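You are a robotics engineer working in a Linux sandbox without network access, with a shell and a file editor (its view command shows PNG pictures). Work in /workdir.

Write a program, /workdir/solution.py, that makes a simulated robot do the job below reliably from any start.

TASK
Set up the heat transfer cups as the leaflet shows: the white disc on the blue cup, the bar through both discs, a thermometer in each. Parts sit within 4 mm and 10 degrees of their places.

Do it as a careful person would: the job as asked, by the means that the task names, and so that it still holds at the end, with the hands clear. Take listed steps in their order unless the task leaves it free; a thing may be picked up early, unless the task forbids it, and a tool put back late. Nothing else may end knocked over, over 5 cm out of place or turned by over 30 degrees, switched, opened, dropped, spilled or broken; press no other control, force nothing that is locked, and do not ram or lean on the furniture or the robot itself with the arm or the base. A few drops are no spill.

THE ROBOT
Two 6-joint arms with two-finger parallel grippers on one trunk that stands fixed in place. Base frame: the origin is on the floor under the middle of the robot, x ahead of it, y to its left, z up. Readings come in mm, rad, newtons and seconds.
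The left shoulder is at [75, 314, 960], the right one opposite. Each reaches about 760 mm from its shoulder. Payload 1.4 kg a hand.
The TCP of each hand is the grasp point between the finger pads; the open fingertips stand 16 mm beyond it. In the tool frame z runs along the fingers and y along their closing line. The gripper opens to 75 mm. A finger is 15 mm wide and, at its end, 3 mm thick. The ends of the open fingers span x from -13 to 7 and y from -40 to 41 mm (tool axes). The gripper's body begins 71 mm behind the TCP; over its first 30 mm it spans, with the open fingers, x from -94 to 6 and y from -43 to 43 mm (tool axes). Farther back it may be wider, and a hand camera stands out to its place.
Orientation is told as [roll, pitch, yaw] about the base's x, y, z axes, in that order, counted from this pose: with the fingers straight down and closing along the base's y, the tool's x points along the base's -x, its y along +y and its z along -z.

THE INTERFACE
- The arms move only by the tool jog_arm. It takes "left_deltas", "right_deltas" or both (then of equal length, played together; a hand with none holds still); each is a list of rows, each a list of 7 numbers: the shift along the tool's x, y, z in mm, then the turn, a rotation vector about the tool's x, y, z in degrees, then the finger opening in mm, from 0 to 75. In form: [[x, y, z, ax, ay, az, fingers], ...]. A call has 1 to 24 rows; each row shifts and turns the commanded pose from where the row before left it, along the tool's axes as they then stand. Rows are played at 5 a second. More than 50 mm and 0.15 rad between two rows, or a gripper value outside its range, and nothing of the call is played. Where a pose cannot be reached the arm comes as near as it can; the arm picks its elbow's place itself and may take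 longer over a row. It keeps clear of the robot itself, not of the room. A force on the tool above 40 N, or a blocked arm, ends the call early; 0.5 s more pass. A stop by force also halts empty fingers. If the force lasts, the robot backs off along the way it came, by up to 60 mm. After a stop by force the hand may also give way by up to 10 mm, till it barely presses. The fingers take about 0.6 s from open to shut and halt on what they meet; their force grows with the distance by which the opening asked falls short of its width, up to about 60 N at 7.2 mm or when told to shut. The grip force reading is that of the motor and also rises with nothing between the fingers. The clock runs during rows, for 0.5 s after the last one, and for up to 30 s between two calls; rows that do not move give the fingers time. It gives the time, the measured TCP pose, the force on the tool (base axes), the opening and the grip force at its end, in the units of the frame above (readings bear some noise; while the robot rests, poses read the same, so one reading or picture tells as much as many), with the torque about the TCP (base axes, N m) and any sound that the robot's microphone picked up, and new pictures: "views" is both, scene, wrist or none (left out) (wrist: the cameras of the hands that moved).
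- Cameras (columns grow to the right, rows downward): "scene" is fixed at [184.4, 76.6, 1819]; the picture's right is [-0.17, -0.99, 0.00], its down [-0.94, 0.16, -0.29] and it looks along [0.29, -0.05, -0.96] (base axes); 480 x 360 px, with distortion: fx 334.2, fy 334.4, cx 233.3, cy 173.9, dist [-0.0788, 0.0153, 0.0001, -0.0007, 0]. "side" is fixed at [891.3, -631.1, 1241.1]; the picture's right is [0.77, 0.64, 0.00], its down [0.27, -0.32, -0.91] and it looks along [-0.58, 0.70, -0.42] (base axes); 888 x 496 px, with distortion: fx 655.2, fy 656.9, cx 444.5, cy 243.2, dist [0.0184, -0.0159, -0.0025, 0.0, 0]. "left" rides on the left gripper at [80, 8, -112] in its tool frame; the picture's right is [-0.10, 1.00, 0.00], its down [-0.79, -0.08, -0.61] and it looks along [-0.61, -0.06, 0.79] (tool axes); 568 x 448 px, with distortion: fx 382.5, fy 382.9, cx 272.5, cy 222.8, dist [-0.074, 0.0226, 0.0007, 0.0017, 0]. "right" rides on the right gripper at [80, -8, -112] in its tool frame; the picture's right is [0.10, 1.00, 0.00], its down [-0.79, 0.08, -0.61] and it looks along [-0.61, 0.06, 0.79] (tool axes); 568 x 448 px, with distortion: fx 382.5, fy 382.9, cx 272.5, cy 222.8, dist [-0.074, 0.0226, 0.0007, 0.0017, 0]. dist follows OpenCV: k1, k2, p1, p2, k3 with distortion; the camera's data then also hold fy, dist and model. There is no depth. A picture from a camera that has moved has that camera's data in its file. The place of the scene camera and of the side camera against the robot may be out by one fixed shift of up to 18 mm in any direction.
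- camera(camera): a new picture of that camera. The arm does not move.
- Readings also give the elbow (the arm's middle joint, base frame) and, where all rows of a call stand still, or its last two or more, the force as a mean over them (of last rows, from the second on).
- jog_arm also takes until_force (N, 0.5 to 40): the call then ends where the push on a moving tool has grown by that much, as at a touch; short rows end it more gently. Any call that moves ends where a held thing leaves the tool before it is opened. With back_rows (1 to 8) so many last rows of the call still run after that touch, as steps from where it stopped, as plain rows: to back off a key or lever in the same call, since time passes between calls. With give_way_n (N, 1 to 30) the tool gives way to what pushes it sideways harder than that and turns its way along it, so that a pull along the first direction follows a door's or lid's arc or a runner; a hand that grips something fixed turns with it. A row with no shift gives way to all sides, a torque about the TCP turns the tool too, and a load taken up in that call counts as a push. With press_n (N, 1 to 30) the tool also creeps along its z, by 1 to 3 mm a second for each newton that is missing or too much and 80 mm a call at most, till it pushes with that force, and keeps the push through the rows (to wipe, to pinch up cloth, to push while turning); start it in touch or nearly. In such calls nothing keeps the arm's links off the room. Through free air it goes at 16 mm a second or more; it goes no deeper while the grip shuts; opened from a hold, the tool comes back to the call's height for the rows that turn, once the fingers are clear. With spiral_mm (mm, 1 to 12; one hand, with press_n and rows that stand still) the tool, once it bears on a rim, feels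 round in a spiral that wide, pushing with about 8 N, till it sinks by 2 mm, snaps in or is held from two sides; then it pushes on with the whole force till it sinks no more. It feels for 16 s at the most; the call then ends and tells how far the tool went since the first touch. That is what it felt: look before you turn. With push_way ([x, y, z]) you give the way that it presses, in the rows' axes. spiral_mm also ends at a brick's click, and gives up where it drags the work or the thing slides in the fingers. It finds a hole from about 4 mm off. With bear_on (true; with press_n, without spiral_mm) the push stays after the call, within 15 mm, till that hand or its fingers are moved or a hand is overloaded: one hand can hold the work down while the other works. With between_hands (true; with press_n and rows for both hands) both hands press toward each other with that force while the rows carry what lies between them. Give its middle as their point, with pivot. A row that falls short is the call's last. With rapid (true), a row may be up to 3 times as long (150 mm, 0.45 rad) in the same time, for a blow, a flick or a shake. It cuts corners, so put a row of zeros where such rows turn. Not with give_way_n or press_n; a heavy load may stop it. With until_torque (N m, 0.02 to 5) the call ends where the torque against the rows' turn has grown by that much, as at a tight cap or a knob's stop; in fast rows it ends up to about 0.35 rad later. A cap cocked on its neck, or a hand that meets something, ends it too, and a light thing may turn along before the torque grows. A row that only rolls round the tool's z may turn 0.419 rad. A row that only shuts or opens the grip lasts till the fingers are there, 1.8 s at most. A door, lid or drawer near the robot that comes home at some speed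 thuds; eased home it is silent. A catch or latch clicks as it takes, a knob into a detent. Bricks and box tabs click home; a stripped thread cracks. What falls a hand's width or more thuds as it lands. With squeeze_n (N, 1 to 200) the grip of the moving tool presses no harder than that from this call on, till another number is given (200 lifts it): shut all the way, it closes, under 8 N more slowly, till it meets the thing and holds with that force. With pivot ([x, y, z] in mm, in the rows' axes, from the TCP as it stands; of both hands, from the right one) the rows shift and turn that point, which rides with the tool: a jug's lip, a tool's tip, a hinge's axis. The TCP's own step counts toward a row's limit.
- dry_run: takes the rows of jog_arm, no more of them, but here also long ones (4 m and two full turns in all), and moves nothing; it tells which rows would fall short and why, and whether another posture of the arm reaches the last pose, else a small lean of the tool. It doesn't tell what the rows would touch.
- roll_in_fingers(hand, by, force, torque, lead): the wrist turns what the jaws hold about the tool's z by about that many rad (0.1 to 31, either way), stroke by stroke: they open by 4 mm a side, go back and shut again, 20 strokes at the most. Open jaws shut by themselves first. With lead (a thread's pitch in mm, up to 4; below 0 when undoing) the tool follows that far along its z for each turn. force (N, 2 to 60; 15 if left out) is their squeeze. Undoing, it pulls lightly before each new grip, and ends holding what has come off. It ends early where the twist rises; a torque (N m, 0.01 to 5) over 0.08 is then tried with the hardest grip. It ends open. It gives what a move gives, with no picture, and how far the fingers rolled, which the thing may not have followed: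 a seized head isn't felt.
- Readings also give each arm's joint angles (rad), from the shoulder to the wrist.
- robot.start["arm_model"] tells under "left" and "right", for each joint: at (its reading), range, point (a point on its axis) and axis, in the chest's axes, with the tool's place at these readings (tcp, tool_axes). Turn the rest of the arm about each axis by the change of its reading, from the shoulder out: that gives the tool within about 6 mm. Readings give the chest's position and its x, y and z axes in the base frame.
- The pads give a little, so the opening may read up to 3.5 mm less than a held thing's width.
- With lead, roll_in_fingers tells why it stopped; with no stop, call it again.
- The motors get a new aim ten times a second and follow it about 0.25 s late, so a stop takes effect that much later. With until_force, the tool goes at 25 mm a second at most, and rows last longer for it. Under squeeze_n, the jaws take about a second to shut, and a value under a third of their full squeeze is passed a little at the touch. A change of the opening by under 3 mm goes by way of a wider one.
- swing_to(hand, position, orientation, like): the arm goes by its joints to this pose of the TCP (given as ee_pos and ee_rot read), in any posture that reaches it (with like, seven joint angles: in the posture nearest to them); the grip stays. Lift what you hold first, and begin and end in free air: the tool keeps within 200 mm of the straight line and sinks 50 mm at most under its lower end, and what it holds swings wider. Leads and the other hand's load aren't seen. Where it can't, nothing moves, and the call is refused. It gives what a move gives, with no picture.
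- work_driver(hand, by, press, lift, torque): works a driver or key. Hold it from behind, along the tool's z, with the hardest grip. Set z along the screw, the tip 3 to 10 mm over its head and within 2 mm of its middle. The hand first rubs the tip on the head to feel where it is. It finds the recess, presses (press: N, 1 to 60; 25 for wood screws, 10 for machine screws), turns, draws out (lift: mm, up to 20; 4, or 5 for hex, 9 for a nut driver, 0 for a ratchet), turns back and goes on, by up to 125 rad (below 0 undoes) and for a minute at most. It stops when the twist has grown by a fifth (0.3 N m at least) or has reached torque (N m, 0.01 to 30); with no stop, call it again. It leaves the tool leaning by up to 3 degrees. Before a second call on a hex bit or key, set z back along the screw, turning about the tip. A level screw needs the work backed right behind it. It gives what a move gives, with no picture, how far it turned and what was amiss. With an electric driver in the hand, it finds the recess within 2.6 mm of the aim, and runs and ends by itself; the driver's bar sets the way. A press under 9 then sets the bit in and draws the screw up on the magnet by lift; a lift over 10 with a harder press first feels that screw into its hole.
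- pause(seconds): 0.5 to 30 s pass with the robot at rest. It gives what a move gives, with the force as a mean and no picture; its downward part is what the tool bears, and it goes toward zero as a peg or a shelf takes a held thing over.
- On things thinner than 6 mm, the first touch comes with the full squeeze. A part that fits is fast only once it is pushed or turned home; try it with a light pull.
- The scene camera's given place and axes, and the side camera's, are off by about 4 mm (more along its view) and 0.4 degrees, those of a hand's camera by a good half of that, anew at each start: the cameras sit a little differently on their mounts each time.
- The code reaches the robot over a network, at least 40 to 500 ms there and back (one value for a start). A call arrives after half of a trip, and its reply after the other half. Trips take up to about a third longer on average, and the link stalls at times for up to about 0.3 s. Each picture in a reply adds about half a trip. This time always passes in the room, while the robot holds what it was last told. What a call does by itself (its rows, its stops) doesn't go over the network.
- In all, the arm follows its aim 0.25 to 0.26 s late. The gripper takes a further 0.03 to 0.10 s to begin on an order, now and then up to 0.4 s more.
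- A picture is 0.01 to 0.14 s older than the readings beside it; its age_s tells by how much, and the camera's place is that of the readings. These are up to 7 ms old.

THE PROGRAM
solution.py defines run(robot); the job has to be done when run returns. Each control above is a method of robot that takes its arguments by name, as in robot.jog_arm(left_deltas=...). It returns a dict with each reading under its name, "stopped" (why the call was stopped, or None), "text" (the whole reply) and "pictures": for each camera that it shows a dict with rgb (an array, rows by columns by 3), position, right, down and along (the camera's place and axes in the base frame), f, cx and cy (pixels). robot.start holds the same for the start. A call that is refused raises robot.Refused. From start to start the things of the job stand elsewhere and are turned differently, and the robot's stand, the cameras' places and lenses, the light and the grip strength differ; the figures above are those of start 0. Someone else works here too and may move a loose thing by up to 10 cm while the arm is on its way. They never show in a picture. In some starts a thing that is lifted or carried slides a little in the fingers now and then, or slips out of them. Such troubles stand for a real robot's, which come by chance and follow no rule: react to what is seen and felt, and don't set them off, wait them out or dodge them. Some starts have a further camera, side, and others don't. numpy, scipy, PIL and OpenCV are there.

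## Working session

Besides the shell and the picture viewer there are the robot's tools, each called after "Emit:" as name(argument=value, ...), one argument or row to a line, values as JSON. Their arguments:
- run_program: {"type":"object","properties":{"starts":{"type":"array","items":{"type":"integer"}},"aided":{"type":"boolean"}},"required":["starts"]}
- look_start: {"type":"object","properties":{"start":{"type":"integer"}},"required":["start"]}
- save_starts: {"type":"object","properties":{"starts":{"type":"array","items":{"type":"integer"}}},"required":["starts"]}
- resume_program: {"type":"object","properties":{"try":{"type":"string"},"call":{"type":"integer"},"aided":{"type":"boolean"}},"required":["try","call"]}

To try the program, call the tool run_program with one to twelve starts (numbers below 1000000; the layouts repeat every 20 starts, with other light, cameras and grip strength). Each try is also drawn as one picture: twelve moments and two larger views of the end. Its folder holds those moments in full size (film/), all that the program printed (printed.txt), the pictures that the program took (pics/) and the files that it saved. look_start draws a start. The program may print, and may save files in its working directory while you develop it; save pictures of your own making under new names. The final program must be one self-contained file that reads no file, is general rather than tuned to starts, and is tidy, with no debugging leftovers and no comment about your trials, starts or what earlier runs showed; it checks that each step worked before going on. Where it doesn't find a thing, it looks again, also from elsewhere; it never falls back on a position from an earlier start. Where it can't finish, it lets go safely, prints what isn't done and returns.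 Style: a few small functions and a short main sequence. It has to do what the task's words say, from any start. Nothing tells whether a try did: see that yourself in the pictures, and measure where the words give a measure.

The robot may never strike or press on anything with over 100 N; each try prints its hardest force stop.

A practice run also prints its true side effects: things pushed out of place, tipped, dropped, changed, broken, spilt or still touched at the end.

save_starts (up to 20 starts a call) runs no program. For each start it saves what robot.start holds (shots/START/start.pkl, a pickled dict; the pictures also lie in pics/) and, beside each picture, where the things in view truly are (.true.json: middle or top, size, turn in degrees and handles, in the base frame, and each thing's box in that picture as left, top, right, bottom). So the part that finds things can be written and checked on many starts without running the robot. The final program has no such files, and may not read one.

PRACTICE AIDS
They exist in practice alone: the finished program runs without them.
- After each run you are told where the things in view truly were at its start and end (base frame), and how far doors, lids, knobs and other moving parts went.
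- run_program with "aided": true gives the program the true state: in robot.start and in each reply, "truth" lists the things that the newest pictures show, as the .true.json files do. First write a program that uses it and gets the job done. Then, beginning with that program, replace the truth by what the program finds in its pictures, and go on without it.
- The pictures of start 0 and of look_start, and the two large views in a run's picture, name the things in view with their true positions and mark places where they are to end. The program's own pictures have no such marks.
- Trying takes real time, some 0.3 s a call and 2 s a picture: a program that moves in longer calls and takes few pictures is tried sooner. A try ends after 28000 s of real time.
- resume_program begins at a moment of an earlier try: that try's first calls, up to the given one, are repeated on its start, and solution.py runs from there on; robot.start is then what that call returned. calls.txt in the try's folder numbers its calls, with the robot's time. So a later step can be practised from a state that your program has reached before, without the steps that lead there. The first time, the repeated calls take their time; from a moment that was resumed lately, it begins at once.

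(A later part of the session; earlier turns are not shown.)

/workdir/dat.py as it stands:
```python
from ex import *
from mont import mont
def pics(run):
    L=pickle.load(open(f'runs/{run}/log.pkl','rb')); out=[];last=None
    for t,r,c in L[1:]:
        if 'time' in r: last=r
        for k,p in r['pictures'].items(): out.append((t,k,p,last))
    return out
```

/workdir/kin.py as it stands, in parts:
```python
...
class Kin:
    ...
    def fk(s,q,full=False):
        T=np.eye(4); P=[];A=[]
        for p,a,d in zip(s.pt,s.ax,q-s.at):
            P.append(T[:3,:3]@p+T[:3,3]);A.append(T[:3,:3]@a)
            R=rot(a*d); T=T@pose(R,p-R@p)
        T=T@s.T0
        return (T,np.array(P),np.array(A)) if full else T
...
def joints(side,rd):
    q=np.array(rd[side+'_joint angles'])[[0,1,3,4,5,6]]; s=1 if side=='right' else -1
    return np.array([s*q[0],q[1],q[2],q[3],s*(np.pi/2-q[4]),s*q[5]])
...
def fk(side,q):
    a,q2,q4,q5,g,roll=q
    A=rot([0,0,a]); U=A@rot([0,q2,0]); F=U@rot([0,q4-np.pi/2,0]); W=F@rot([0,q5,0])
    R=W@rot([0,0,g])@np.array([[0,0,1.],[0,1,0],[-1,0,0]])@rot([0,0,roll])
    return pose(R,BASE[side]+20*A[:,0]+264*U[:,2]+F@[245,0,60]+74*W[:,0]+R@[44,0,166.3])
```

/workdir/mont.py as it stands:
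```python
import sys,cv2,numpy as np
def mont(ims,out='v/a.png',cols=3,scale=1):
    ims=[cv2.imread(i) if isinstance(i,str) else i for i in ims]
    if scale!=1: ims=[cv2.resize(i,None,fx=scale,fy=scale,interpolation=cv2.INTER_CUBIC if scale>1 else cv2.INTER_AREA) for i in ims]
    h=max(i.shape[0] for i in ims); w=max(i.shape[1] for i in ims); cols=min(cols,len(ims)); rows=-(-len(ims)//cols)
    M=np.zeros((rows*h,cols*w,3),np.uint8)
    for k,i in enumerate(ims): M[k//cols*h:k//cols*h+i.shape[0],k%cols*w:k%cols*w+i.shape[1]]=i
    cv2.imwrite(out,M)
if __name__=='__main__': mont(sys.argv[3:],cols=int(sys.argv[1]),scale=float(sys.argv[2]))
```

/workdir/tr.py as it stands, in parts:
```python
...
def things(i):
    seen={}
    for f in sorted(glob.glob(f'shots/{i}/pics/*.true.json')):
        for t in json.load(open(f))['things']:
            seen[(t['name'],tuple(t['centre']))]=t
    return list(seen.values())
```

```bash
cd /workdir; mkdir -p src; cat > src/a_geom.py <<'E'
"""Sets up the heat transfer cups as the leaflet shows, guided by the hand cameras."""
import cv2
import numpy as np
from scipy.ndimage import map_coordinates
from scipy.spatial import ConvexHull
from scipy.spatial.transform import Rotation

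X, Y, Z = np.eye(3)
DEG = np.pi / 180
TABLE = 740.0
SIDES = ("left", "right")


class Trouble(Exception):
    """A step did not work out."""


# ---------------------------------------------------------------- poses

def rot(vector):
    return Rotation.from_rotvec(vector).as_matrix()


def rotvec(matrix):
    return Rotation.from_matrix(matrix[..., :3, :3]).as_rotvec()


def pose(turn=np.eye(3), place=(0, 0, 0)):
    """4x4 pose(s) from rotation matrices and positions; both broadcast."""
    place = np.asarray(place, float)
    out = np.zeros(np.broadcast_shapes(turn.shape[:-2], place.shape[:-1]) + (4, 4))
    out[..., :3, :3], out[..., :3, 3], out[..., 3, 3] = turn, place, 1
    return out


def about(axis, angle):
    angle = np.asarray(angle, float)
    return rot(angle.reshape(-1, 1) * axis).reshape(angle.shape + (3, 3))


def upright(x, y, z, yaw=0.0):
    return pose(about(Z, yaw), np.stack(np.broadcast_arrays(x, y, z), -1))


def shifted(frame, shift):
    return pose(place=shift) @ frame


def inv(frame):
    return np.linalg.inv(frame)


def apply(frame, points):
    return points @ np.swapaxes(frame[..., :3, :3], -1, -2) + frame[..., None, :3, 3]


def unit(vector):
    return vector / np.maximum(np.linalg.norm(vector, axis=-1, keepdims=True), 1e-9)


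def wrap(angle):
    return (angle + np.pi) % (2 * np.pi) - np.pi


def yaw_of(frame):
    return np.arctan2(frame[1, 0], frame[0, 0])


def tilt_of(frame):
    return np.arccos(np.clip(frame[2, 2], -1, 1))


def twisted(frame, twist):
    return frame @ pose(rot(twist[3:]), twist[:3])


def adjoint(frame):
    """Carries a twist (shift, turn) given in the frame into the frame's parent."""
    turn, lever = frame[:3, :3], np.cross(frame[:3, 3], frame[:3, :3].T).T
    return np.block([[turn, lever], [np.zeros((3, 3)), turn]])


def spread(shift, turn):
    """Standard deviations of a twist from mm and degrees, each one number or three."""
    return np.r_[np.ones(3) * shift, np.ones(3) * turn * DEG]


# ---------------------------------------------------------------- the arms

BASES = {"left": np.array([60.0, 300, 960]), "right": np.array([60.0, -300, 960])}
LIMITS = np.array([[-2.5, 2.5], [-1.536, 2.059], [0.28, 3.054], [-1.536, 1.536],
                   [-1.536, 1.536], [-2.059, 2.059]])
SHOULDER, UPPER, FORE, WRIST, PALM = 20.0, 264.0, np.array([245.0, 0, 60]), 74.0, np.array([44.0, 0, 166.3])
FINGERS_DOWN = np.diag([-1.0, 1, -1])


def read_joints(reading, side):
    """Joint angles with the left arm's mirrored signs undone."""
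    q, sign = reading[side + "_joint angles"], 1 if side == "right" else -1
    return np.array([sign * q[0], q[1], q[3], q[4], sign * (np.pi / 2 - q[5]), sign * q[6]])


def links(side, q):
    """Poses of the six joints' links and of the tool."""
    q = np.moveaxis(np.asarray(q), -1, 0)
    steps = [pose(about(Z, q[0]), BASES[side]), pose(about(Y, q[1]), SHOULDER * X),
             pose(about(Y, q[2] - np.pi / 2), UPPER * Z), pose(about(Y, q[3]), FORE),
             pose(about(Z, q[4]), WRIST * X), pose(about(Y, np.pi / 2) @ about(Z, q[5])), pose(place=PALM)]
    for i in range(1, 7):
        steps[i] = steps[i - 1] @ steps[i]
    return steps


def forward(side, q):
    return links(side, q)[-1]


def joint_twists(side, q):
    """The base-frame twist that each joint causes, as columns."""
    return np.array([adjoint(link)[:, axis] for link, axis in zip(links(side, q), (5, 4, 4, 4, 5, 5))]).T


def inverse(side, tool):
    """Joint angles for tool pose(s); NaN where the arm is too short."""
    x, y, z = (tool[..., :3, i] for i in range(3))
    wrist = tool[..., :3, 3] - PALM[0] * x - PALM[2] * z - BASES[side]
    heading = np.arctan2(wrist[..., 1], wrist[..., 0])
    c, s = np.cos(heading), np.sin(heading)
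    dip = wrap(np.arctan2(-z[..., 2], z[..., 0] * c + z[..., 1] * s) - np.pi / 2) + np.pi / 2
    out = np.hypot(wrist[..., 0], wrist[..., 1]) - SHOULDER - WRIST * np.cos(dip)
    up, fore = wrist[..., 2] + WRIST * np.sin(dip), np.linalg.norm(FORE)
    cosine = (out ** 2 + up ** 2 - UPPER ** 2 - fore ** 2) / (2 * UPPER * fore)
    bend = np.where(cosine < 1, np.arccos(np.clip(cosine, -1, 1)), np.nan)
    shoulder = np.arctan2(out, up) - np.arctan2(fore * np.sin(bend), UPPER + fore * np.cos(bend))
    elbow = bend + np.arctan2(FORE[2], FORE[0])
    under = -np.stack([np.sin(dip) * c, np.sin(dip) * s, np.cos(dip)], -1)
    swing = np.arcsin(np.clip(z[..., 1] * c - z[..., 0] * s, -1, 1))
    roll = np.arctan2(-(under * y).sum(-1), (under * x).sum(-1))
    return np.stack([heading, shoulder, elbow, dip + np.pi / 2 - shoulder - elbow, swing, roll], -1)


def slack(q):
    """How far the joints are from their nearest limit (negative when out of reach)."""
    return np.nan_to_num(np.minimum(q - LIMITS[:, 0], LIMITS[:, 1] - q), nan=-1.0).min(-1)


def hand_turn(yaw, pitch, roll=0.0):
    """The tool's axes: from fingers down, leaning forward by pitch and sideways by roll."""
    return about(Z, yaw) @ about(X, roll) @ about(Y, -np.asarray(pitch)) @ FINGERS_DOWN
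E
cat > src/b_shapes.py <<'E'


# ---------------------------------------------------------------- shapes

# How an edge looks from outside to inside: weights of brightness and of red minus blue.
ANY, LIGHT, DARK, WOOD, BLUE = (0, 0), (1, 0), (-1, 0), (0, 1), (0, -1)
FACETS = 18


def convex(corners):
    """Face planes (n, d) of a convex solid, repeated to a common number."""
    planes = np.unique(ConvexHull(corners).equations.round(5), axis=0)
    return np.resize(planes, (FACETS, 4))


def edge_rows(points, along, inward, look):
    return np.hstack([np.broadcast_to(a, (len(points), n))
                      for a, n in ((points, 3), (along, 3), (inward, 3), (look, 2))])


def line(start, end, step):
    count = max(2, int(np.linalg.norm(end - start) / step))
    return start + np.outer((np.arange(count) + 0.5) / count, end - start)


def circle(axis, radius, step):
    """Unit vectors all round an axis."""
    angle = np.linspace(0, 2 * np.pi, max(12, int(2 * np.pi * radius / step)), endpoint=False)
    first = unit(np.cross(axis, Y))
    return np.outer(np.cos(angle), first) + np.outer(np.sin(angle), np.cross(axis, first))


def corner_edges(points, cap, wall, eye, looks):
    """Edges where a cap and a wall meet; looks: of the cap's outline, the wall's and the crease."""
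    sight = eye - points
    cap, wall = np.broadcast_to(cap, points.shape), np.broadcast_to(wall, points.shape)
    sees_cap, sees_wall = (sight * cap).sum(1) > 0, (sight * wall).sum(1) > 0
    cases = (sees_cap & ~sees_wall, -wall), (sees_wall & ~sees_cap, -cap), (sees_cap & sees_wall, -wall)
    return [edge_rows(points, np.cross(cap, wall), inward, look)[seen]
            for (seen, inward), look in zip(cases, looks) if look is not None]


class Tube:
    """A solid cylinder from start to end; caps: the looks of its two rims."""

    def __init__(self, start, end, radius, look=None, caps=((), ())):
        self.start, self.end, self.radius = np.array(start, float), np.array(end, float), radius
        self.axis, self.look, self.caps = unit(self.end - self.start), look, caps
        rim = radius * circle(self.axis, 16.5, 2 * np.pi)
        self.corners = np.vstack([self.start + rim, self.end + rim])

    def edges(self, eye, step):
        radial, rows = circle(self.axis, self.radius, step), []
        for centre, cap, looks in zip((self.start, self.end), (-self.axis, self.axis), self.caps):
            rows += corner_edges(centre + self.radius * radial, cap, radial, eye, looks)
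        away = eye - self.start - self.axis * ((eye - self.start) @ self.axis)
        graze = np.arccos(min(1.0, self.radius / np.linalg.norm(away)))
        for sign in (1, -1) if self.look is not None else ():
            out = rot(sign * graze * self.axis) @ unit(away)
            rows.append(edge_rows(line(self.start, self.end, step) + self.radius * out, self.axis, -out, self.look))
        return rows


class Box:
    """A solid box between two corners; crease: the look of its top edges against its walls."""

    def __init__(self, low, high, look=None, crease=None):
        self.centre, self.half = np.add(low, high) / 2, np.subtract(high, low) / 2
        self.look, self.crease = look, crease
        self.corners = self.centre + self.half * (2 * np.indices((2, 2, 2)).reshape(3, -1).T - 1)

    def edges(self, eye, step):
        rows = []
        for cap, wall in [(c, w) for c in (Z, -Z) for w in (X, -X, Y, -Y)] + [(c, w) for c in (X, -X) for w in (Y, -Y)]:
            middle, half = self.centre + self.half * (cap + wall), self.half * np.cross(cap, wall)
            looks = self.look, self.look, self.crease if cap[2] > 0 else None
            rows += corner_edges(line(middle - half, middle + half, step), cap, wall, eye, looks)
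        return rows


class Mouth:
    """The outline of a round (size: radius) or oblong (size: half sides) opening in a top face."""
    corners = None

    def __init__(self, centre, size, look=DARK):
        self.centre, self.size, self.look = np.array(centre, float), size, look

    def edges(self, eye, step):
        if eye[2] < self.centre[2] + 0.12 * np.linalg.norm(eye - self.centre):
            return []
        if np.isscalar(self.size):
            radial = circle(Z, self.size, step / 2 if self.size < 10 else step)
            return [edge_rows(self.centre + self.size * radial, np.cross(Z, radial), -radial, self.look)]
        half = np.r_[self.size, 0]
        return [edge_rows(line(-half * along, half * along, step / 2) + self.centre + half * out, along, -out, self.look)
                for out, along in ((X, Y), (-X, Y), (Y, X), (-Y, X))]
E
cat > src/c_parts.py <<'E'


DIM = dict(well_x=55., well_r=31.5, sl_r=30., sl_ri=25.5, sl_h=60., cup_r=24.5, cup_ri=21.5, blue_ri=22.7, cup_h=75.,
           disc_r=29., disc_z0=7., disc_h=19., slot_x=-8., slot_a=4., slot_b=10., hole_x=11., hole_r=4.8,
           leg_x=47., leg_t=1.6, leg_w=7.5, leg_h=92., wrap_x=30., wrap_r=13., wrap_z=115.5,
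           th_r=3.6, col_0=148., col_1=160., col_r=7., th_h=200., st_x=47., st_a=4., st_b=10., bl_y=32., bl_r=5.)


def make(d):
    class D: pass
    D.__dict__
    d = type("D", (), d)

    def disc(look, crease):
        return [Tube((0, 0, d.disc_z0), (0, 0, d.disc_h), d.disc_r, look, ((None, look), (look, None, crease))),
                Tube((0, 0, 0), (0, 0, d.disc_z0), 20), Mouth((d.slot_x, 0, d.disc_h), (d.slot_a, d.slot_b)),
                Mouth((d.hole_x, 0, d.disc_h), d.hole_r)]
    return {
        "holder": [Box((-110, -48, 0), (110, 48, 24), WOOD, LIGHT), Mouth((d.well_x, 0, 24), d.well_r), Mouth((-d.well_x, 0, 24), d.well_r)],
        "sleeve": [Tube((0, 0, 0), (0, 0, d.sl_h), d.sl_r, DARK, ((None, ANY), (LIGHT, None, LIGHT))), Mouth((0, 0, d.sl_h), d.sl_ri)],
        "white cup": [Tube((0, 0, 0), (0, 0, d.cup_h), d.cup_r, LIGHT, ((None, LIGHT), (LIGHT, None, LIGHT))), Mouth((0, 0, d.cup_h), d.cup_ri)],
        "blue cup": [Tube((0, 0, 0), (0, 0, d.cup_h), d.cup_r, BLUE, ((None, BLUE), (BLUE,))), Mouth((0, 0, d.cup_h), d.blue_ri, WOOD)],
        "white disc": disc(LIGHT, LIGHT),
        "black disc": disc(DARK, None),
        "bar": [Box((s * d.leg_x - d.leg_t, -d.leg_w, 0), (s * d.leg_x + d.leg_t, d.leg_w, d.leg_h), ANY) for s in (1, -1)]
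        + [Tube((-d.wrap_x, 0, d.wrap_z), (d.wrap_x, 0, d.wrap_z), d.wrap_r, ANY, ((ANY, ANY), (ANY, ANY)))],
        "thermometer": [Tube((0, 0, 0), (0, 0, d.th_h), d.th_r, ANY, ((None, ANY), (ANY, ANY))),
                        Tube((0, 0, d.col_0), (0, 0, d.col_1), d.col_r, DARK, ((DARK, DARK), (DARK, DARK)))],
        "stand": [Box((-62, -28, 0), (62, 28, 30), WOOD, LIGHT)],
        "block": [Box((-28, -55, 0), (28, 55, 45), WOOD, LIGHT)],
    }


SHAPES = make(DIM)
E
cat > src/d_vision.py <<'E'


def solids_of(parts):
    return np.array([convex(part.corners) for part in parts if part.corners is not None])


def moved_solids(frame, solids):
    return solids @ inv(frame)


FINGER = np.array([(x, y, z) for x, ys, z in ((9, (-1, 4), 17), (-9, (-1, 4), 17), (11, (-1, 27), -56), (11, (-1, 27), -71),
                                              (-94, (-1, 12), -56), (-94, (-1, 12), -71)) for y in ys], float)
FINGER_SOLIDS = [convex(FINGER * (1, sign, 1)) for sign in (1, -1)]
PALM_SOLIDS = solids_of([Box((-96, -52, -101), (12, 52, -58)), Tube((-44, 0, -200), (-44, 0, -100), 34)])


def hand_solids(opening):
    fingers = [moved_solids(pose(place=sign * opening / 2 * Y), solid) for sign, solid in zip((1, -1), FINGER_SOLIDS)]
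    return np.concatenate([fingers, PALM_SOLIDS])


def hidden(points, eye, solids):
    """Which points lie in or behind one of the solids, seen from the eye."""
    start = solids[..., :3] @ eye + solids[..., 3] + 0.6
    slope = np.einsum("sfk,nk->nsf", solids[..., :3], points - eye)
    cross = -start / np.where(np.abs(slope) < 1e-9, 1e-9, slope)
    enter = np.where(slope < 0, cross, 0).max(2).clip(0)
    leave = np.where(slope >= 0, cross, 1).min(2).clip(None, 1)
    return (enter < leave).any(1)


# ---------------------------------------------------------------- pictures

class Picture:
    """One camera picture with its lens and its brightness and colour gradients."""

    def __init__(self, data):
        self.rgb = np.asarray(data["rgb"], np.float32)
        self.size = np.array(self.rgb.shape[1::-1])
        self.focal = np.array([data["f"], data.get("fy", data["f"])])
        self.centre = np.array([data["cx"], data["cy"]])
        self.dist = np.array(data.get("dist", np.zeros(5)))
        smooth = cv2.GaussianBlur(self.rgb, (0, 0), 0.9)
        tone = smooth / np.median(smooth, axis=(0, 1)) * np.median(smooth)
        layers = smooth.mean(2), 0.6 * (tone[..., 0] - tone[..., 2])
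        self.slopes = np.array([[cv2.Sobel(a, cv2.CV_32F, 1 - k, k) / 8 for k in (0, 1)] for a in layers])
        self.noise = 0.6 + 2 * np.median(np.linalg.norm(self.slopes, axis=(0, 1)))

    def project(self, points):
        """Pixels of points given in the camera's frame."""
        x, y = np.moveaxis(np.clip(points[..., :2] / np.maximum(points[..., 2:], 1), -1.3, 1.3), -1, 0)
        k1, k2, p1, p2, k3 = self.dist
        r2 = x * x + y * y
        gain = 1 + r2 * (k1 + r2 * (k2 + r2 * k3)) + 2 * p1 * y + 2 * p2 * x
        return np.stack([x * gain + p2 * r2, y * gain + p1 * r2], -1) * self.focal + self.centre

    def inside(self, pixels, border=3):
        return ((pixels > border) & (pixels < self.size - 1 - border)).all(-1)

    def outline(self, edges, relative):
        """Pixels and inward normals of model edges for a pose in the camera's frame."""
        points = apply(relative, edges[:, :3])
        pixels = self.project(points)
        along, inward = (self.project(points + 0.1 * edges[:, k:k + 3] @ relative[:3, :3].T) - pixels for k in (3, 6))
        normals = unit(along[:, ::-1] * (1, -1))
        return pixels, normals * np.sign((normals * inward).sum(1, keepdims=True) + 1e-12)

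    def response(self, slopes, normals, looks):
        """Edge strength across the normals, and how well it agrees with them (0 to 1)."""
        across = slopes[:, 0] * normals[..., 0] + slopes[:, 1] * normals[..., 1]
        signed = across[0] * looks[..., 0] + across[1] * looks[..., 1]
        strength = np.where(looks.any(-1), signed, np.hypot(*across))
        whole = np.sqrt((slopes ** 2).sum(1))
        whole = np.where(looks.any(-1), whole[0] * np.abs(looks[..., 0]) + whole[1] * np.abs(looks[..., 1]), np.hypot(*whole))
        agreement = np.clip(strength / (whole + 1e-6), 0, 1) ** 4
        return strength, agreement * whole ** 2 / (whole ** 2 + self.noise ** 2)

    def trace(self, pixels, normals, looks, reach):
        """For each point, the offset along its normal to the likeliest edge, and that edge's merit."""
        steps = np.arange(-reach - 1, reach + 1.1, 0.5)
        spots = pixels[:, None] + steps[:, None] * normals[:, None]
        tangents = normals[:, None, ::-1] * (1, -1)
        maps = self.slopes.reshape(4, *self.slopes.shape[2:]).transpose(1, 2, 0).copy()
        slopes = sum(cv2.remap(maps, (spots + t * tangents).astype(np.float32), None, cv2.INTER_CUBIC)
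                     for t in (-1.5, 0, 1.5)) / 3
        strength, merit = self.response(np.moveaxis(slopes, 2, 0).reshape(2, 2, *spots.shape[:2]), normals[:, None], looks[:, None])
        before, here, after = strength[:, :-2], strength[:, 1:-1], strength[:, 2:]
        offsets = steps[1:-1] + 0.25 * (before - after) / np.minimum(before - 2 * here + after, -1e-6)
        merit = np.where((here >= before) & (here > after), merit[:, 1:-1], 0)
        liking = merit * np.abs(here) ** 0.3 * np.exp(-(steps[1:-1] / reach) ** 2)
        best = np.arange(len(pixels)), liking.argmax(1)
        return np.clip(offsets[best], -reach - 1, reach + 1), merit[best]
E
cat > build.sh <<'E'
#!/bin/sh
cd /workdir; cat src/[a-y]_*.py > core.py
E
chmod +x build.sh; ./build.sh; python3 -c "
from core import *
import kin
q=np.array([.3,.5,1.2,.7,.3,-.8]);print(np.abs(forward('left',q)-kin.fk('left',q)).max(), inverse('left',forward('left',np.array([q,q]))))
print([len(np.unique(s,axis=0)) for s in FINGER_SOLIDS], len(np.unique(ConvexHull(SHAPES['sleeve'][0].corners).equations.round(5),axis=0)))"
```

```text
1.6653345369377348e-16 [[ 0.3  0.5  1.2  0.7  0.3 -0.8]
 [ 0.3  0.5  1.2  0.7  0.3 -0.8]]
[10, 10] 18
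```

```bash
cd /workdir; python3 - <<'E'
s=open('src/d_vision.py').read()
s=s.replace('''        self.slopes = np.array([[cv2.Sobel(a, cv2.CV_32F, 1 - k, k) / 8 for k in (0, 1)] for a in layers])
        self.noise = 0.6 + 2 * np.median(np.linalg.norm(self.slopes, axis=(0, 1)))
''','''        self.slopes = np.dstack([cv2.Sobel(a, cv2.CV_32F, 1 - k, k) / 8 for a in layers for k in (0, 1)])
        self.noise = 0.6 + 1.5 * np.median(np.linalg.norm(self.slopes, axis=2))
        self.covered = np.zeros(self.size[::-1], bool)
        self.maps = {}
''')
i=s.index('    def response(')
s=s[:i]+'''    def cover(self, solids):
        """Notes the pixels that are filled by these solids, given in the camera's frame."""
        rows, columns = np.mgrid[2:self.size[1]:4, 2:self.size[0]:4]
        rays = (np.c_[columns.ravel(), rows.ravel()] - self.centre) / self.focal
        rays *= 1 - self.dist[0] * (rays ** 2).sum(1, keepdims=True)
        mask = hidden(1000 * np.c_[rays, np.ones(len(rays))], np.zeros(3), solids).reshape(rows.shape)
        self.covered = cv2.resize(mask.astype(np.uint8), tuple(self.size), interpolation=cv2.INTER_NEAREST) > 0

    def response(self, slopes, normals, looks):
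        """Edge strength across the normals, and its merit from 0 to 1."""
        across = slopes[..., ::2] * normals[..., :1] + slopes[..., 1::2] * normals[..., 1:]
        power, signed = slopes[..., ::2] ** 2 + slopes[..., 1::2] ** 2, looks.any(-1)
        strength = np.where(signed, (across * looks).sum(-1), np.linalg.norm(across, axis=-1))
        power = np.where(signed, (power * looks ** 2).sum(-1), power.sum(-1))
        return strength, (strength.clip(0) ** 2 / (power + 1e-6)) ** 3 * power / (power + self.noise ** 2)

    def trace(self, pixels, normals, looks, reach):
        """For each point, the offset along its normal to the likeliest edge, and that edge's merit."""
        steps = np.arange(-reach - 0.5, reach + 0.6, 0.5)
        spots = pixels[:, None] + steps[:, None] * normals[:, None]
        tangents = normals[:, None, ::-1] * (1, -1)
        slopes = sum(cv2.remap(self.slopes, (spots + t * tangents).astype(np.float32), None, cv2.INTER_CUBIC)
                     for t in (-1.5, 0, 1.5)) / 3
        strength, merit = self.response(slopes, normals[:, None], looks[:, None])
        before, here, after = strength[:, :-2], strength[:, 1:-1], strength[:, 2:]
        offsets = steps[1:-1] + (0.25 * (before - after) / np.minimum(before - 2 * here + after, -1e-6)).clip(-0.5, 0.5)
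        merit = np.where((here >= before) & (here > after), merit[:, 1:-1], 0)
        liking = merit * np.abs(here) ** 0.3 * np.exp(-(steps[1:-1] / reach) ** 2)
        best = np.arange(len(pixels)), liking.argmax(1)
        return offsets[best], merit[best]

    def merit_map(self, look, sector):
        """Half-size map of nearby edges with this look and direction, with a wide neutral border."""
        if (look, sector) not in self.maps:
            normal = np.array([np.cos(sector * np.pi / 8), np.sin(sector * np.pi / 8)], np.float32)
            merit = self.response(self.slopes[::2, ::2], normal, np.array(look, np.float32))[1]
            merit = cv2.GaussianBlur(cv2.dilate(merit, np.ones((2, 2))), (0, 0), 0.9)
            merit -= 0.7 * cv2.blur(merit, (15, 15))
            merit[self.covered[::2, ::2]] = 0.15
            self.maps[look, sector] = np.pad(merit, PAD, constant_values=0.15)
        return self.maps[look, sector]

    def shift_scores(self, pixels, normals, looks, reach):
        """The outline's mean merit for every shift of up to twice reach pixels, in steps of two."""
        sectors = np.round(np.arctan2(normals[:, 1], normals[:, 0]) * 8 / np.pi).astype(int) % 16
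        cells = np.clip(np.round(pixels / 2 + 0.5), reach - PAD, self.size // 2 + PAD - reach - 1).astype(int) + PAD
        return sum(self.merit_map(tuple(look), sector)[y - reach:y + reach + 1, x - reach:x + reach + 1]
                   for (x, y), sector, look in zip(cells, sectors, looks)) / len(cells)
'''
s=s.replace("class Picture:","PAD = 200\n\n\nclass Picture:")
open('src/d_vision.py','w').write(s)
E
cat > src/e_world.py <<'E'


# ---------------------------------------------------------------- the estimate

class Frame:
    """A pose relative to a parent frame; its six unknown corrections are part of one Kalman state."""

    def __init__(self, world, parent, local, sigma, kind=None):
        self.parent, self.local, self.kind = parent, local, kind
        self.span = slice(len(world.cov), len(world.cov) + 6)
        world.cov = np.pad(world.cov, (0, 6))
        world.frames.append(self)
        world.loosen(self, sigma)

    def pose(self, state=None):
        local = self.local if state is None else twisted(self.local, state[self.span])
        return local if self.parent is None else self.parent.pose(state) @ local

    def twists(self, state):
        """How the frame's base-frame twist depends on the state."""
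        out = np.zeros((6, len(state))) if self.parent is None else self.parent.twists(state)
        out[:, self.span] = adjoint(self.pose(state))
        return out

    def correct(self, state):
        self.local = twisted(self.local, state[self.span])

    def solids(self):
        return moved_solids(self.pose(), SOLIDS[self.kind])


class Hand(Frame):
    """A hand, whose corrections are offsets of its arm's joint readings."""

    def __init__(self, world, side, sigma):
        super().__init__(world, None, None, sigma)
        self.side, self.joints, self.offsets, self.opening = side, np.zeros(6), np.zeros(6), 75.0

    def angles(self, state=None):
        return self.joints + self.offsets + (0 if state is None else state[self.span])

    def pose(self, state=None):
        return forward(self.side, self.angles(state))

    def twists(self, state):
        out = np.zeros((6, len(state)))
        out[:, self.span] = joint_twists(self.side, self.angles(state))
        return out

    def correct(self, state):
        self.offsets = self.offsets + state[self.span]

    def solids(self):
        return moved_solids(self.pose(), hand_solids(self.opening))


SOLIDS = {kind: solids_of(parts) for kind, parts in SHAPES.items()}


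class Match:
    """A thing's edges fitted to a picture, starting from a guess of the state."""

    def __init__(self, world, picture, thing, state):
        self.world, self.picture, self.thing, self.state = world, picture, thing, state
        self.quality, self.count, self.surprise = 0.0, 0, 0.0
        self.relate()

    def relate(self):
        place, camera = self.thing.pose(self.state), self.picture.camera
        self.relative = inv(camera.pose(self.state)) @ place
        self.link = adjoint(inv(place)) @ (self.thing.twists(self.state) - camera.twists(self.state))

    def visible_edges(self, spacing=4.0, past_hand=False):
        eye, place = inv(self.relative)[:3, 3], self.thing.pose()
        step = spacing * np.linalg.norm(eye) / self.picture.focal[0]
        edges = np.vstack([rows for part in SHAPES[self.thing.kind] for rows in part.edges(eye, step)])
        hand = self.picture.camera.parent
        solids = [moved_solids(inv(place), other.solids()) for other in self.world.solid_frames() if other is not hand]
        if hand is not None and not past_hand:
            solids.append(moved_solids(inv(self.picture.camera.local @ self.relative), hand_solids(hand.opening)))
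        return edges[~hidden(edges[:, :3], eye, np.concatenate(solids))]

    def sensitivity(self, edges, pixels, normals):
        """Pixels moved along the normals for each part of a twist of the thing."""
        moves = [self.picture.project(apply(self.relative, edges[:, :3] + 0.1 * axis)) - pixels for axis in (X, Y, Z)]
        rates = 10 * np.stack([(move * normals).sum(1) for move in moves], 1)
        return np.hstack([rates, np.cross(edges[:, :3], rates)])

    def solve(self, rates, offsets, weights, scale):
        """One robust Gauss-Newton step against the prior."""
        cross = self.world.cov @ self.link.T
        prior, wanted, misses = self.link @ cross, offsets + rates @ self.link @ self.state, offsets
        for _ in range(4):
            weighted = rates.T * weights / (1 + (misses / scale) ** 2) ** 2
            self.information = weighted @ rates
            pull = np.linalg.solve(np.eye(6) + self.information @ prior, weighted @ wanted)
            misses = wanted - rates @ prior @ pull
        self.state, self.surprise = cross @ pull, pull @ prior @ pull
        self.relate()

    def refine(self, reaches=(5, 4, 3, 2, 2)):
        for reach in reaches:
            edges = self.visible_edges()
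            pixels, normals = self.picture.outline(edges, self.relative)
            edges, pixels, normals = (a[self.picture.inside(pixels)] for a in (edges, pixels, normals))
            self.quality, self.count = 0.0, len(edges)
            if self.count < 12:
                break
            offsets, merit = self.picture.trace(pixels, normals, edges[:, 9:], reach)
            self.quality = np.mean(merit / (1 + (offsets / 1.2) ** 4))
            self.debug = edges, pixels, normals, offsets, merit
            self.solve(self.sensitivity(edges, pixels, normals), offsets, merit / PIXEL_NOISE ** 2, 0.6 * reach)
        return self

    def guesses(self, rng):
        """The best few fits among poses drawn from the prior and shifted over the picture."""
        edges = self.visible_edges(6.0, past_hand=True)
        edges = edges[::len(edges) // 100 + 1]
        if len(edges) < 8:
            return []
        prior = self.link @ self.world.cov @ self.link.T
        draws = rng.multivariate_normal(np.zeros(6), prior, 40, method="eigh") * np.r_[0, np.full(39, 1.3)][:, None]
        outlines = [self.picture.outline(edges, twisted(self.relative, draw)) for draw in draws]
        middles = np.array([pixels.mean(0) for pixels, _ in outlines])
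        scatter = np.cov((middles - middles[0]).T) + 4 * np.eye(2)
        reach = int(np.clip(1.5 * np.sqrt(scatter.diagonal().max()), 4, PAD / 2 - 1))
        grid = 2.0 * np.moveaxis(np.mgrid[-reach:reach + 1, -reach:reach + 1][::-1], 0, -1)
        penalty = 0.01 * ((grid @ inv(scatter)) * grid).sum(-1)
        scores = np.array([self.picture.shift_scores(pixels - middle + middles[0], normals, edges[:, 9:], reach)
                           for (pixels, normals), middle in zip(outlines, middles)]) - penalty
        found = []
        for _ in range(4):
            best, row, column = np.unravel_index(scores.argmax(), scores.shape)
            scores[:, max(row - 2, 0):row + 3, max(column - 2, 0):column + 3] = -1
            target = outlines[best][0] - middles[best] + middles[0] + grid[row, column]
            guess = Match(self.world, self.picture, self.thing, self.state)
            for _ in range(2):
                pixels, normals = self.picture.outline(edges, guess.relative)
                guess.solve(guess.sensitivity(edges, pixels, normals), ((target - pixels) * normals).sum(1), 0.3, 1e4)
            found.append(guess.refine())
        return found

    def worth(self):
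        return self.quality * self.count / (self.count + 15) - 0.004 * self.surprise


PIXEL_NOISE = 0.8


class World:
    """Where hands, cameras and things are, with one covariance for all of them."""

    def __init__(self):
        self.frames, self.cov = [], np.zeros((0, 0))
        self.rng = np.random.default_rng(0)

    def solid_frames(self):
        return [frame for frame in self.frames if frame.kind or isinstance(frame, Hand)]

    def loosen(self, frame, sigma):
        self.cov[frame.span, frame.span] += np.diag(np.square(sigma))

    def settle(self, frame, parent, place, sigma):
        """Gives a frame a new parent and pose and forgets what was known of it."""
        frame.parent, frame.local = parent, place if parent is None else inv(parent.pose()) @ place
        self.cov[frame.span], self.cov[:, frame.span] = 0, 0
        self.loosen(frame, sigma)

    def search(self, picture, thing):
        start = Match(self, picture, thing, np.zeros(len(self.cov)))
        return max(start.guesses(self.rng) + [start.refine()], key=Match.worth)

    def accept(self, match):
        cross = self.cov @ match.link.T
        gain = np.linalg.solve(np.eye(6) + match.information @ match.link @ cross, match.information)
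        self.cov = self.cov - cross @ gain @ cross.T
        self.cov = (self.cov + self.cov.T) / 2
        for frame in self.frames:
            frame.correct(match.state)
E
./build.sh; cat > dbg.py <<'E'
import pickle,json,glob,time
from core import *
from mont import mont
np.set_printoptions(precision=2,suppress=True,linewidth=170)
KIND={'weighted cup holder':'holder','small sleeve':'sleeve','small white cup':'white cup','small blue cup':'blue cup','small white disc':'white disc','small black disc':'black disc','small wrapped bar':'bar','short thermometer':'thermometer','bar stand':'stand','drilled block':'block','heat transfer leaflet':'leaflet'}
def true_pose(t): return upright(t['centre'][0],t['centre'][1],t['foot_top_z'][0],t['yaw']*DEG)
def campose(p): return pose(np.array([p['right'],p['down'],p['along']]).T,p['position'])
def ortho(T):
    u,_,v=np.linalg.svd(T[:3,:3]); return pose(u@v,T[:3,3])
def draw(pic,matches,s=2,mask=False):
    im=cv2.resize(pic.rgb[...,::-1].astype(np.uint8),None,fx=s,fy=s,interpolation=cv2.INTER_CUBIC)
    if mask:
        c,_=cv2.findContours(cv2.resize(pic.covered.astype(np.uint8),None,fx=s,fy=s),cv2.RETR_LIST,cv2.CHAIN_APPROX_NONE); cv2.drawContours(im,c,-1,(255,255,0),1)
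    for m in matches:
        if not hasattr(m,'debug'): continue
        e,px,n,o,me=m.debug
        for p,oo,mm in zip(px,o,me):
            cv2.circle(im,tuple(np.round((p+.5)*s-.5).astype(int)),1 if s>1 else 0,(0,255,0) if mm>.4 and abs(oo)<1.2 else (0,0,255),-1)
    return im
E
cat > t1.py <<'E'
from dbg import *
import dat,tr
def setup(run,layout):
    out=[]
    for tag,h,p,rd in dat.pics(run):
        if h not in SIDES or tag in('hand','op'): continue
        w=World(); hand=Hand(w,h,np.array([1.5,1.5,1.5,2.5,2.5,2.5])*DEG); hand.joints=read_joints(rd,h)
        cam=Frame(w,hand,inv(pose(dat.rpy(rd[h+'_ee_rot']),rd[h+'_ee_pos']))@ortho(campose(p)),spread(1,.2))
        th=[Frame(w,None,true_pose(t),spread((.4,.4,.05),(.05,.05,.4)) if KIND[t['name']] not in('bar','thermometer') else spread(1,1.5),KIND[t['name']]) for t in tr.things(layout) if KIND.get(t['name']) in SHAPES]
        pic=Picture(p); pic.camera=cam; pic.cover(moved_solids(inv(cam.local),hand_solids(75)))
        out.append((tag,h,w,hand,th,pic))
    return out
if __name__=='__main__':
  ims=[]
  for tag,h,w,hand,th,pic in setup('006_start58',18):
    k={'wdisc':'white disc','kdisc':'black disc','wcup':'white cup','bcup':'blue cup','th':'thermometer'}.get(tag,tag)
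    t0=time.time(); T0=hand.pose()
    t=min([t for t in th if t.kind==k],key=lambda t:np.linalg.norm(t.pose()[:3,3]-T0[:3,3]))
    m=w.search(pic,t); w.accept(m); T1=hand.pose()
    print(tag,h[0],f'q{m.quality:.2f} n{m.count} s{m.surprise:.1f} {time.time()-t0:.1f}s',(hand.joints/DEG).round(0),(hand.offsets/DEG).round(1),(T1-T0)[:3,3].round(1))
    if tag!='holder' or len(ims)==7: ims.append(draw(pic,[m],1,True))
  mont(ims[:15:1],cols=5,scale=.68)
E
python3 t1.py
```

```text
wdisc l q0.60 n215 s0.6 0.5s [-30.  64.  45.  56.   0.  -1.] [ 0.6 -0.2 -0.4  1.4  0.2  0.4] [-0.5  7.2  2.9]
wdisc l q0.53 n240 s1.4 0.6s [-28.  50.  79.  26. -12.  24.] [ 0.4  0.  -0.7  2.2  0.5 -1.2] [-2.6  6.4  0.8]
wcup l q0.95 n181 s0.5 0.5s [-17.  31.  93.  55.  -0.  12.] [ 0.3 -0.8  0.2  0.8  0.  -0. ] [-2.6  2.4  4.5]
wcup l q0.78 n195 s0.6 0.6s [-11.  -0. 136.  16.  -9.  16.] [ 0.5 -0.5 -0.1  1.4  0.  -0.4] [-3.3  3.2  1.6]
sleeve l q0.64 n223 s0.3 0.7s [-13.  49.  65.  51.   0.  -2.] [ 0.2 -0.5  0.3  0.8 -0.3 -0.1] [-3.5  1.3  2.7]
kdisc l q0.56 n181 s4.7 0.4s [17. 56. 61. 48. -1.  6.] [ 0.5 -1.4  1.9 -0.5 -1.3  2.7] [-4.3  1.5  3.4]
kdisc l q0.54 n197 s2.4 0.4s [ 15.  40. 101.   7.   8. -12.] [ 0.1 -1.1  1.6 -0.2  0.2 -1.8] [-6.2 -1.3  0.7]
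holder l q0.69 n251 s1.3 0.6s [-41.  36.  69.  69.   4. -40.] [ 0.6 -0.8  1.2  0.1 -0.2 -0.1] [-1.3  6.4  0.7]
holder l q0.68 n307 s0.4 0.7s [-44.  15. 100.  51.  12. -39.] [ 0.3 -0.3  0.2  1.   0.2 -0.8] [-1.9  5.1  0.5]
holder l q0.73 n270 s0.3 0.7s [-41.  47.  55.  78.   1.  -4.] [ 0.6  0.  -0.1  0.7  0.  -0.2] [0.8 4.7 0.8]
holder l q0.71 n289 s0.6 0.9s [-48.   0. 125.  27.  15. -26.] [ 0.5 -0.8  0.5  0.8 -0.  -0.2] [-1.5  6.   0.2]
holder l q0.73 n258 s1.5 0.9s [-38.  17.  99.  46.   1.  -0.] [ 1.4  0.1 -0.4  1.2 -1.1  0.9] [1.5 7.2 0.7]
holder l q0.79 n239 s2.9 0.9s [-44.  34.  69.  72.  -2.  30.] [-0.5 -0.9  1.5 -0.7  1.7 -1.9] [-2.7  2.5  0.4]
holder l q0.81 n214 s0.6 0.9s [-38.  28.  87.  57. -13.  57.] [-0.4  0.2 -0.2  0.5  1.1 -1.2] [-1.8  1.3 -0.4]
holder l q0.82 n205 s0.3 0.9s [-30.  26.  87.  66. -24.  86.] [ 0.7  0.   0.   0.5 -0.1 -0.3] [ 0.4  5.1 -0.1]
holder l q0.68 n214 s2.0 0.8s [-36.  34.  72.  68.   2. -21.] [ 1.4  0.5 -0.9  1.3 -1.   0.7] [2.8 7.4 0.8]
holder l q0.75 n222 s0.2 0.7s [-41.  48.  51.  81.   1.  11.] [ 0.6  0.1  0.1  0.   0.2 -0.5] [ 2.6  4.1 -1.2]
holder l q0.67 n229 s1.1 0.6s [-41.  26.  86.  56.   6. -25.] [ 0.9  0.4 -0.7  1.5 -0.4 -0. ] [1.1 5.9 0.5]
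holder l q0.80 n220 s0.5 0.5s [-45.  42.  63.  76.   1.  33.] [ 0.1 -0.1  0.4 -0.2  0.9 -1.3] [ 0.7  2.5 -0.6]
holder l q0.81 n244 s0.5 0.7s [-40.  29.  88.  58. -10.  58.] [ 0.9  0.3 -0.2  0.6 -0.4 -0.1] [ 1.6  5.3 -0.9]
holder l q0.78 n248 s1.4 0.7s [-38.  17.  99.  47. -10.  31.] [ 0.8  0.3 -1.   1.8 -0.1 -0. ] [1.2 5.8 1.6]
holder l q0.66 n273 s1.0 0.7s [-45.  20.  98.  47.  15. -44.] [ 0.4 -0.9  1.   0.3  0.2 -0.4] [-2.   6.1  0.6]
holder l q0.80 n232 s1.1 0.7s [-34.  29.  85.  60. -16.  72.] [-0.5  0.2 -0.7  0.8  1.3 -1.5] [-1.1  0.6  1.7]
bcup r q0.89 n153 s14.6 0.7s [25. 32. 91. 56.  0.  5.] [ 0.9 -3.1  3.6 -4.2  0.7 -0. ] [-0.9  7.8  3.5]
holder r q0.75 n184 s1.9 0.8s [49. 42. 56. 71. -6. 31.] [ 0.4 -0.6  0.5 -2.   0.6  2.1] [0.7 9.9 3.3]
holder r q0.80 n186 s4.0 0.5s [ 48.  42.  64.  64.   7. -39.] [ 1.3 -0.9  1.  -2.2  0.2  2.7] [-6.9 11.9  2.5]
holder r q0.83 n188 s6.0 0.6s [ 47.  42.  63.  65.   3. -11.] [ 1.2 -1.1  1.8 -3.2  0.4  2.4] [-4.7 12.8  0.3]
holder r q0.70 n265 s2.2 0.6s [ 51.  30.  79.  60. -15.  51.] [ 1.  -0.4 -0.  -1.5 -0.3  2.9] [-0.6 11.5  3.2]
holder r q0.72 n280 s2.6 0.6s [47. 41. 63. 69. -5. 37.] [ 1.  -0.6  0.3 -2.  -0.1  2.8] [-0.4 12.7  3.2]
holder r q0.74 n250 s3.3 0.6s [ 53.   8. 119.  19.  -6.  11.] [ 1.4 -0.9 -0.8 -0.1 -0.6  3.1] [-4.2 11.2 10.6]
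holder r q0.69 n324 s3.2 0.6s [ 48.  37.  73.  62. -10.  58.] [ 0.8 -1.1  1.  -2.3  0.3  2.1] [-1.  10.8  4. ]
holder r q0.77 n227 s6.1 0.6s [ 37.  29.  87.  49.  25. -56.] [ 1.7 -1.9  1.3 -2.  -0.8  2.5] [-6.5  9.5  7.7]
holder r q0.70 n273 s2.4 0.6s [ 50.  31.  84.  48. -12.  37.] [ 1.  -0.6  0.2 -1.5 -0.3  2.8] [-1.8 11.   4.7]
holder r q0.73 n253 s2.6 0.6s [50. 31. 85. 45. -8. 21.] [ 1.1 -0.6  0.2 -1.8 -0.5  2.7] [-2.  12.3  4.9]
bar r q0.44 n190 s7.3 0.3s [17. 20. 93. 38.  1. -2.] [ 0.4 -1.  -0.3  1.2  0.1  5. ] [-5.1  6.2  7.6]
bar r q0.49 n225 s6.6 0.4s [19. 27. 93. 30. -4.  7.] [-0.1  0.3  0.3 -2.   2.1 -3.1] [ 4.6  4.7 -1.6]
bar r q0.48 n214 s0.5 0.4s [18. 45. 55. 64.  0. -2.] [ 0.4  0.1 -0.1 -0.7  1.1  1. ] [0.9 7.6 0.3]
th r q0.67 n80 s5.9 0.4s [ -7. -10. 124.  23.  12. -11.] [-0.  -2.8 -0.8  2.3  0.5 -0.1] [-5.9  1.8 15.8]
th r q0.69 n58 s11.8 0.5s [-11.  -6. 127.   7.  25. -19.] [-0.7 -3.9 -0.7  4.1  0.5  0.1] [-10.9  -1.1  18.7]
th r q0.71 n120 s6.2 0.4s [ -8.   8. 116.  23.  16. -22.] [-0.6 -2.7 -0.1  2.3  0.3 -0.2] [-6.4 -2.4 14.4]
```

View /workdir/v/a.png

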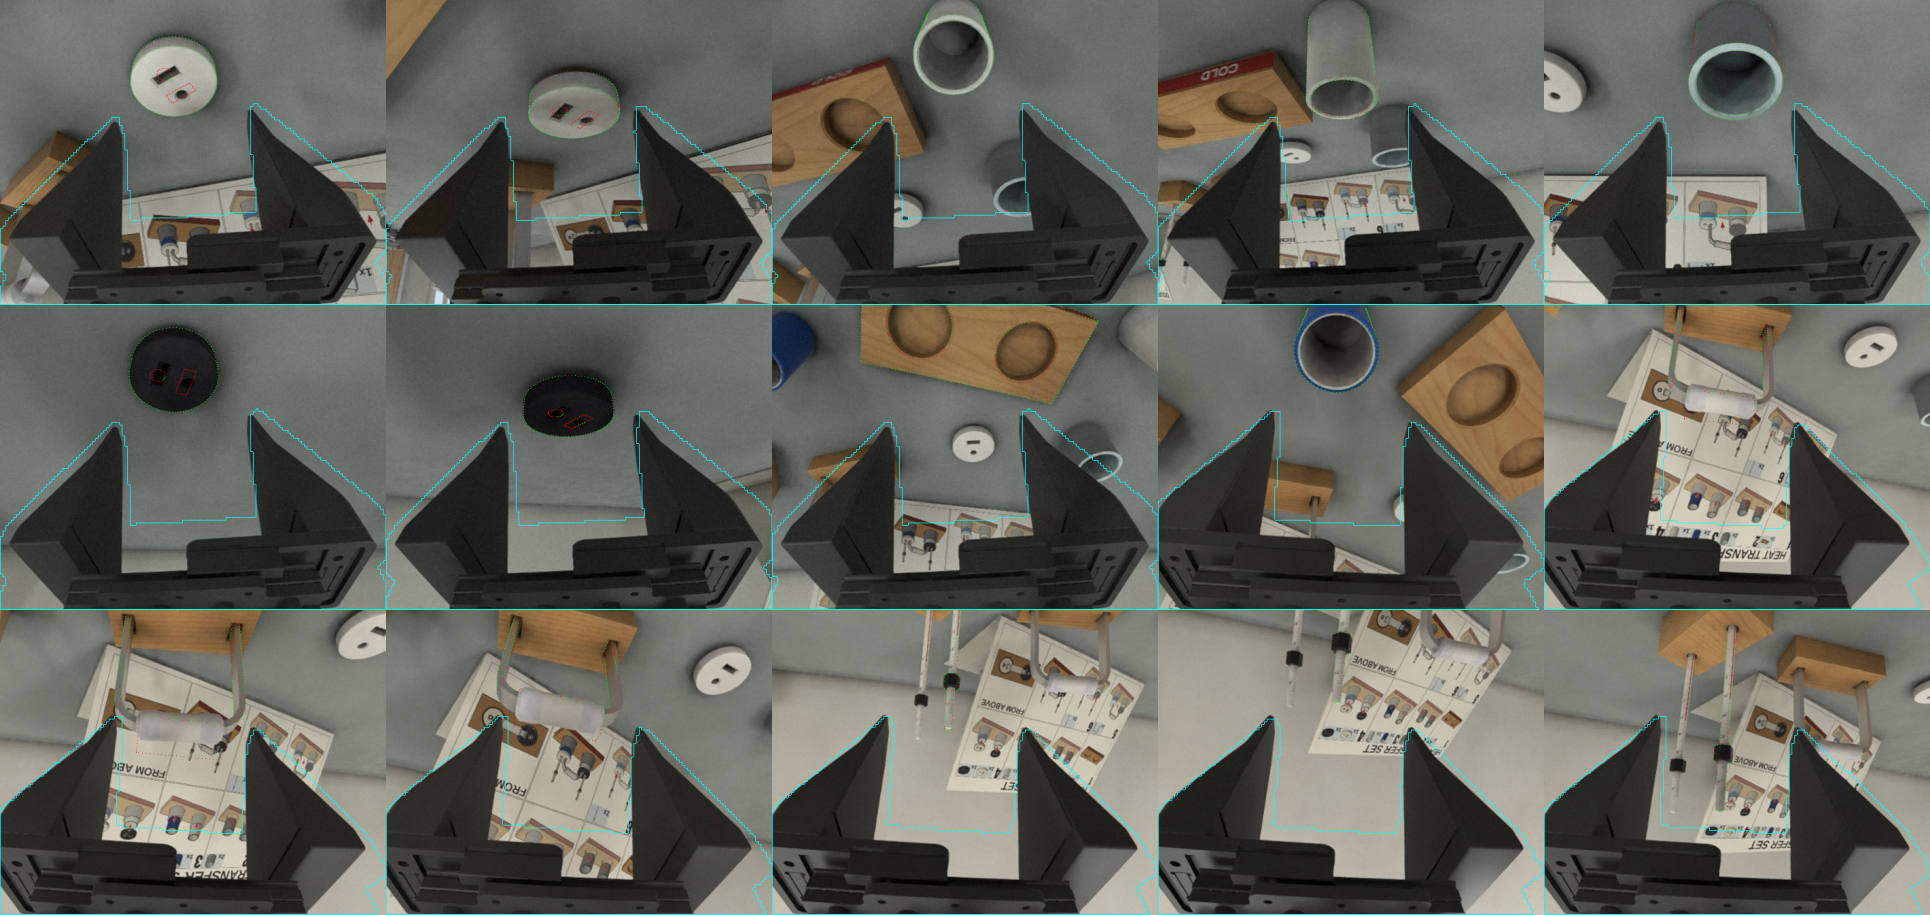

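```bash
cd /workdir; sed -i 's/slot_x=-8., slot_a=4., slot_b=10., hole_x=11./slot_x=8., slot_a=4., slot_b=10., hole_x=-11./; s/wrap_z=115.5/wrap_z=113./; s/col_0=148., col_1=160./col_0=152., col_1=164./; s/well_x=55., well_r=31.5/well_x=54., well_r=32./' src/c_parts.py; ./build.sh; cat > calib.py <<'E'
from t1 import *
import core,sys
def calibrate(data,D,free,iters=6,lo=.3):
  for it in range(iters):
    core.SHAPES.update(make(D)); core.SOLIDS.update({k:solids_of(p) for k,p in core.SHAPES.items()})
    keys=list(free); n=len(keys); H=np.eye(n)/4.; b=np.zeros(n); alts=[make({**D,k:D[k]+.01}) for k in keys]; stats={}
    for tag,h,w,hand,th,pic in data:
        if it==0:
            w.cov0=w.cov.copy(); pic.ms=[]
            k={'wdisc':'white disc','kdisc':'black disc','wcup':'white cup','bcup':'blue cup','th':'thermometer','bar':'stand'}.get(tag,tag)
            for t in sorted(th,key=lambda t:(t.kind!=k,t.kind not in('holder','stand','block'),np.linalg.norm(t.pose()[:3,3]-hand.pose()[:3,3]))):
                if np.linalg.norm(t.pose()[:3,3]-pic.camera.pose()[:3,3])>420: continue
                m=w.search(pic,t)
                if m.quality>lo and m.count>40 and m.surprise<25: w.accept(m); pic.ms.append(t)
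            w.cov=w.cov0.copy()
        N=len(w.cov); A=np.zeros((N+n,N+n)); g=np.zeros(N+n); A[:N,:N]=np.linalg.inv(w.cov0); pic.last=[]
        for t in pic.ms:
            m=Match(w,pic,t,np.zeros(N)); eye=inv(m.relative)[:3,3]; step=4*np.linalg.norm(eye)/pic.focal[0]
            al=np.vstack([r for p in core.SHAPES[t.kind] for r in p.edges(eye,step)]); e=m.visible_edges()
            px,nr=pic.outline(e,m.relative); ins=pic.inside(px); e,px,nr=e[ins],px[ins],nr[ins]
            if len(e)<10: continue
            idx=np.abs(e[:,None,:3]-al[None,:,:3]).sum(2).argmin(1)
            off,me=pic.trace(px,nr,e[:,9:],4 if it<3 else 2); m.debug=e,px,nr,off,me; pic.last.append(m)
            Js=np.zeros((len(e),n))
            for j,S in enumerate(alts):
                a2=np.vstack([r for p in S[t.kind] for r in p.edges(eye,step)])
                if len(a2)==len(al):
                    d=a2[idx,:3]-al[idx,:3]
                    if 0<np.abs(d).max()<.1: Js[:,j]=((pic.project(apply(m.relative,a2[idx,:3]))-px)*nr).sum(1)*100
            J=np.hstack([m.sensitivity(e,px,nr)@m.link,Js]); W=me/(1+(off/(2.5 if it<3 else 1))**2)**2/.64
            A+=J.T*W@J; g+=J.T@(W*off); stats.setdefault(t.kind,[]).append(np.mean(me/(1+(off/1.2)**4)))
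        K=np.linalg.solve(A[:N,:N],np.c_[A[:N,N:],g[:N]]); H+=A[N:,N:]-A[N:,:N]@K[:,:-1]; b+=g[N:]-A[N:,:N]@K[:,-1]; pic.K=K
    ds=np.linalg.solve(H,b)
    for k,d in zip(keys,ds): D[k]+=d
    for tag,h,w,hand,th,pic in data:
        for f in w.frames: f.correct(pic.K[:,-1]-pic.K[:,:-1]@ds)
  print({k:(len(v),round(float(np.mean(v)),2)) for k,v in stats.items()})
  print(', '.join(f'{k}={D[k]:.2f}({s:.2f})' for k,s in zip(keys,np.sqrt(np.diag(np.linalg.inv(H))))))
if __name__=='__main__':
    data=setup('006_start58',18); D=dict(DIM)
    calibrate(data,D,[k for k in D if k[:3] not in('st_','bl_') and k not in('leg_h','sl_h','cup_h','disc_h')],8)
    ims=[draw(d[5],d[5].last,3) for d in data if d[0] in('bar','th')]
    mont([ims[1][0:750,400:1250],ims[5][0:1000,450:1300],draw(data[0][5],data[0][5].last,5)[200:900,900:1700],draw(data[5][5],data[5][5].last,5)[100:850,900:1700]],cols=2,scale=.8)
    for tag,h,w,hand,th,pic in data:
        if tag=='holder': print(h[0],(hand.joints/DEG).round(0),(hand.offsets/DEG).round(1),(hand.pose()-forward(h,hand.joints))[:3,3].round(1),(rotvec(inv(forward(h,hand.joints))@hand.pose())/DEG).round(1))
E
time python3 calib.py
```

```text
bash:  1469 Killed                     python3 calib.py

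real	5m36.222s
user	0m49.985s
sys	1m51.272s
```

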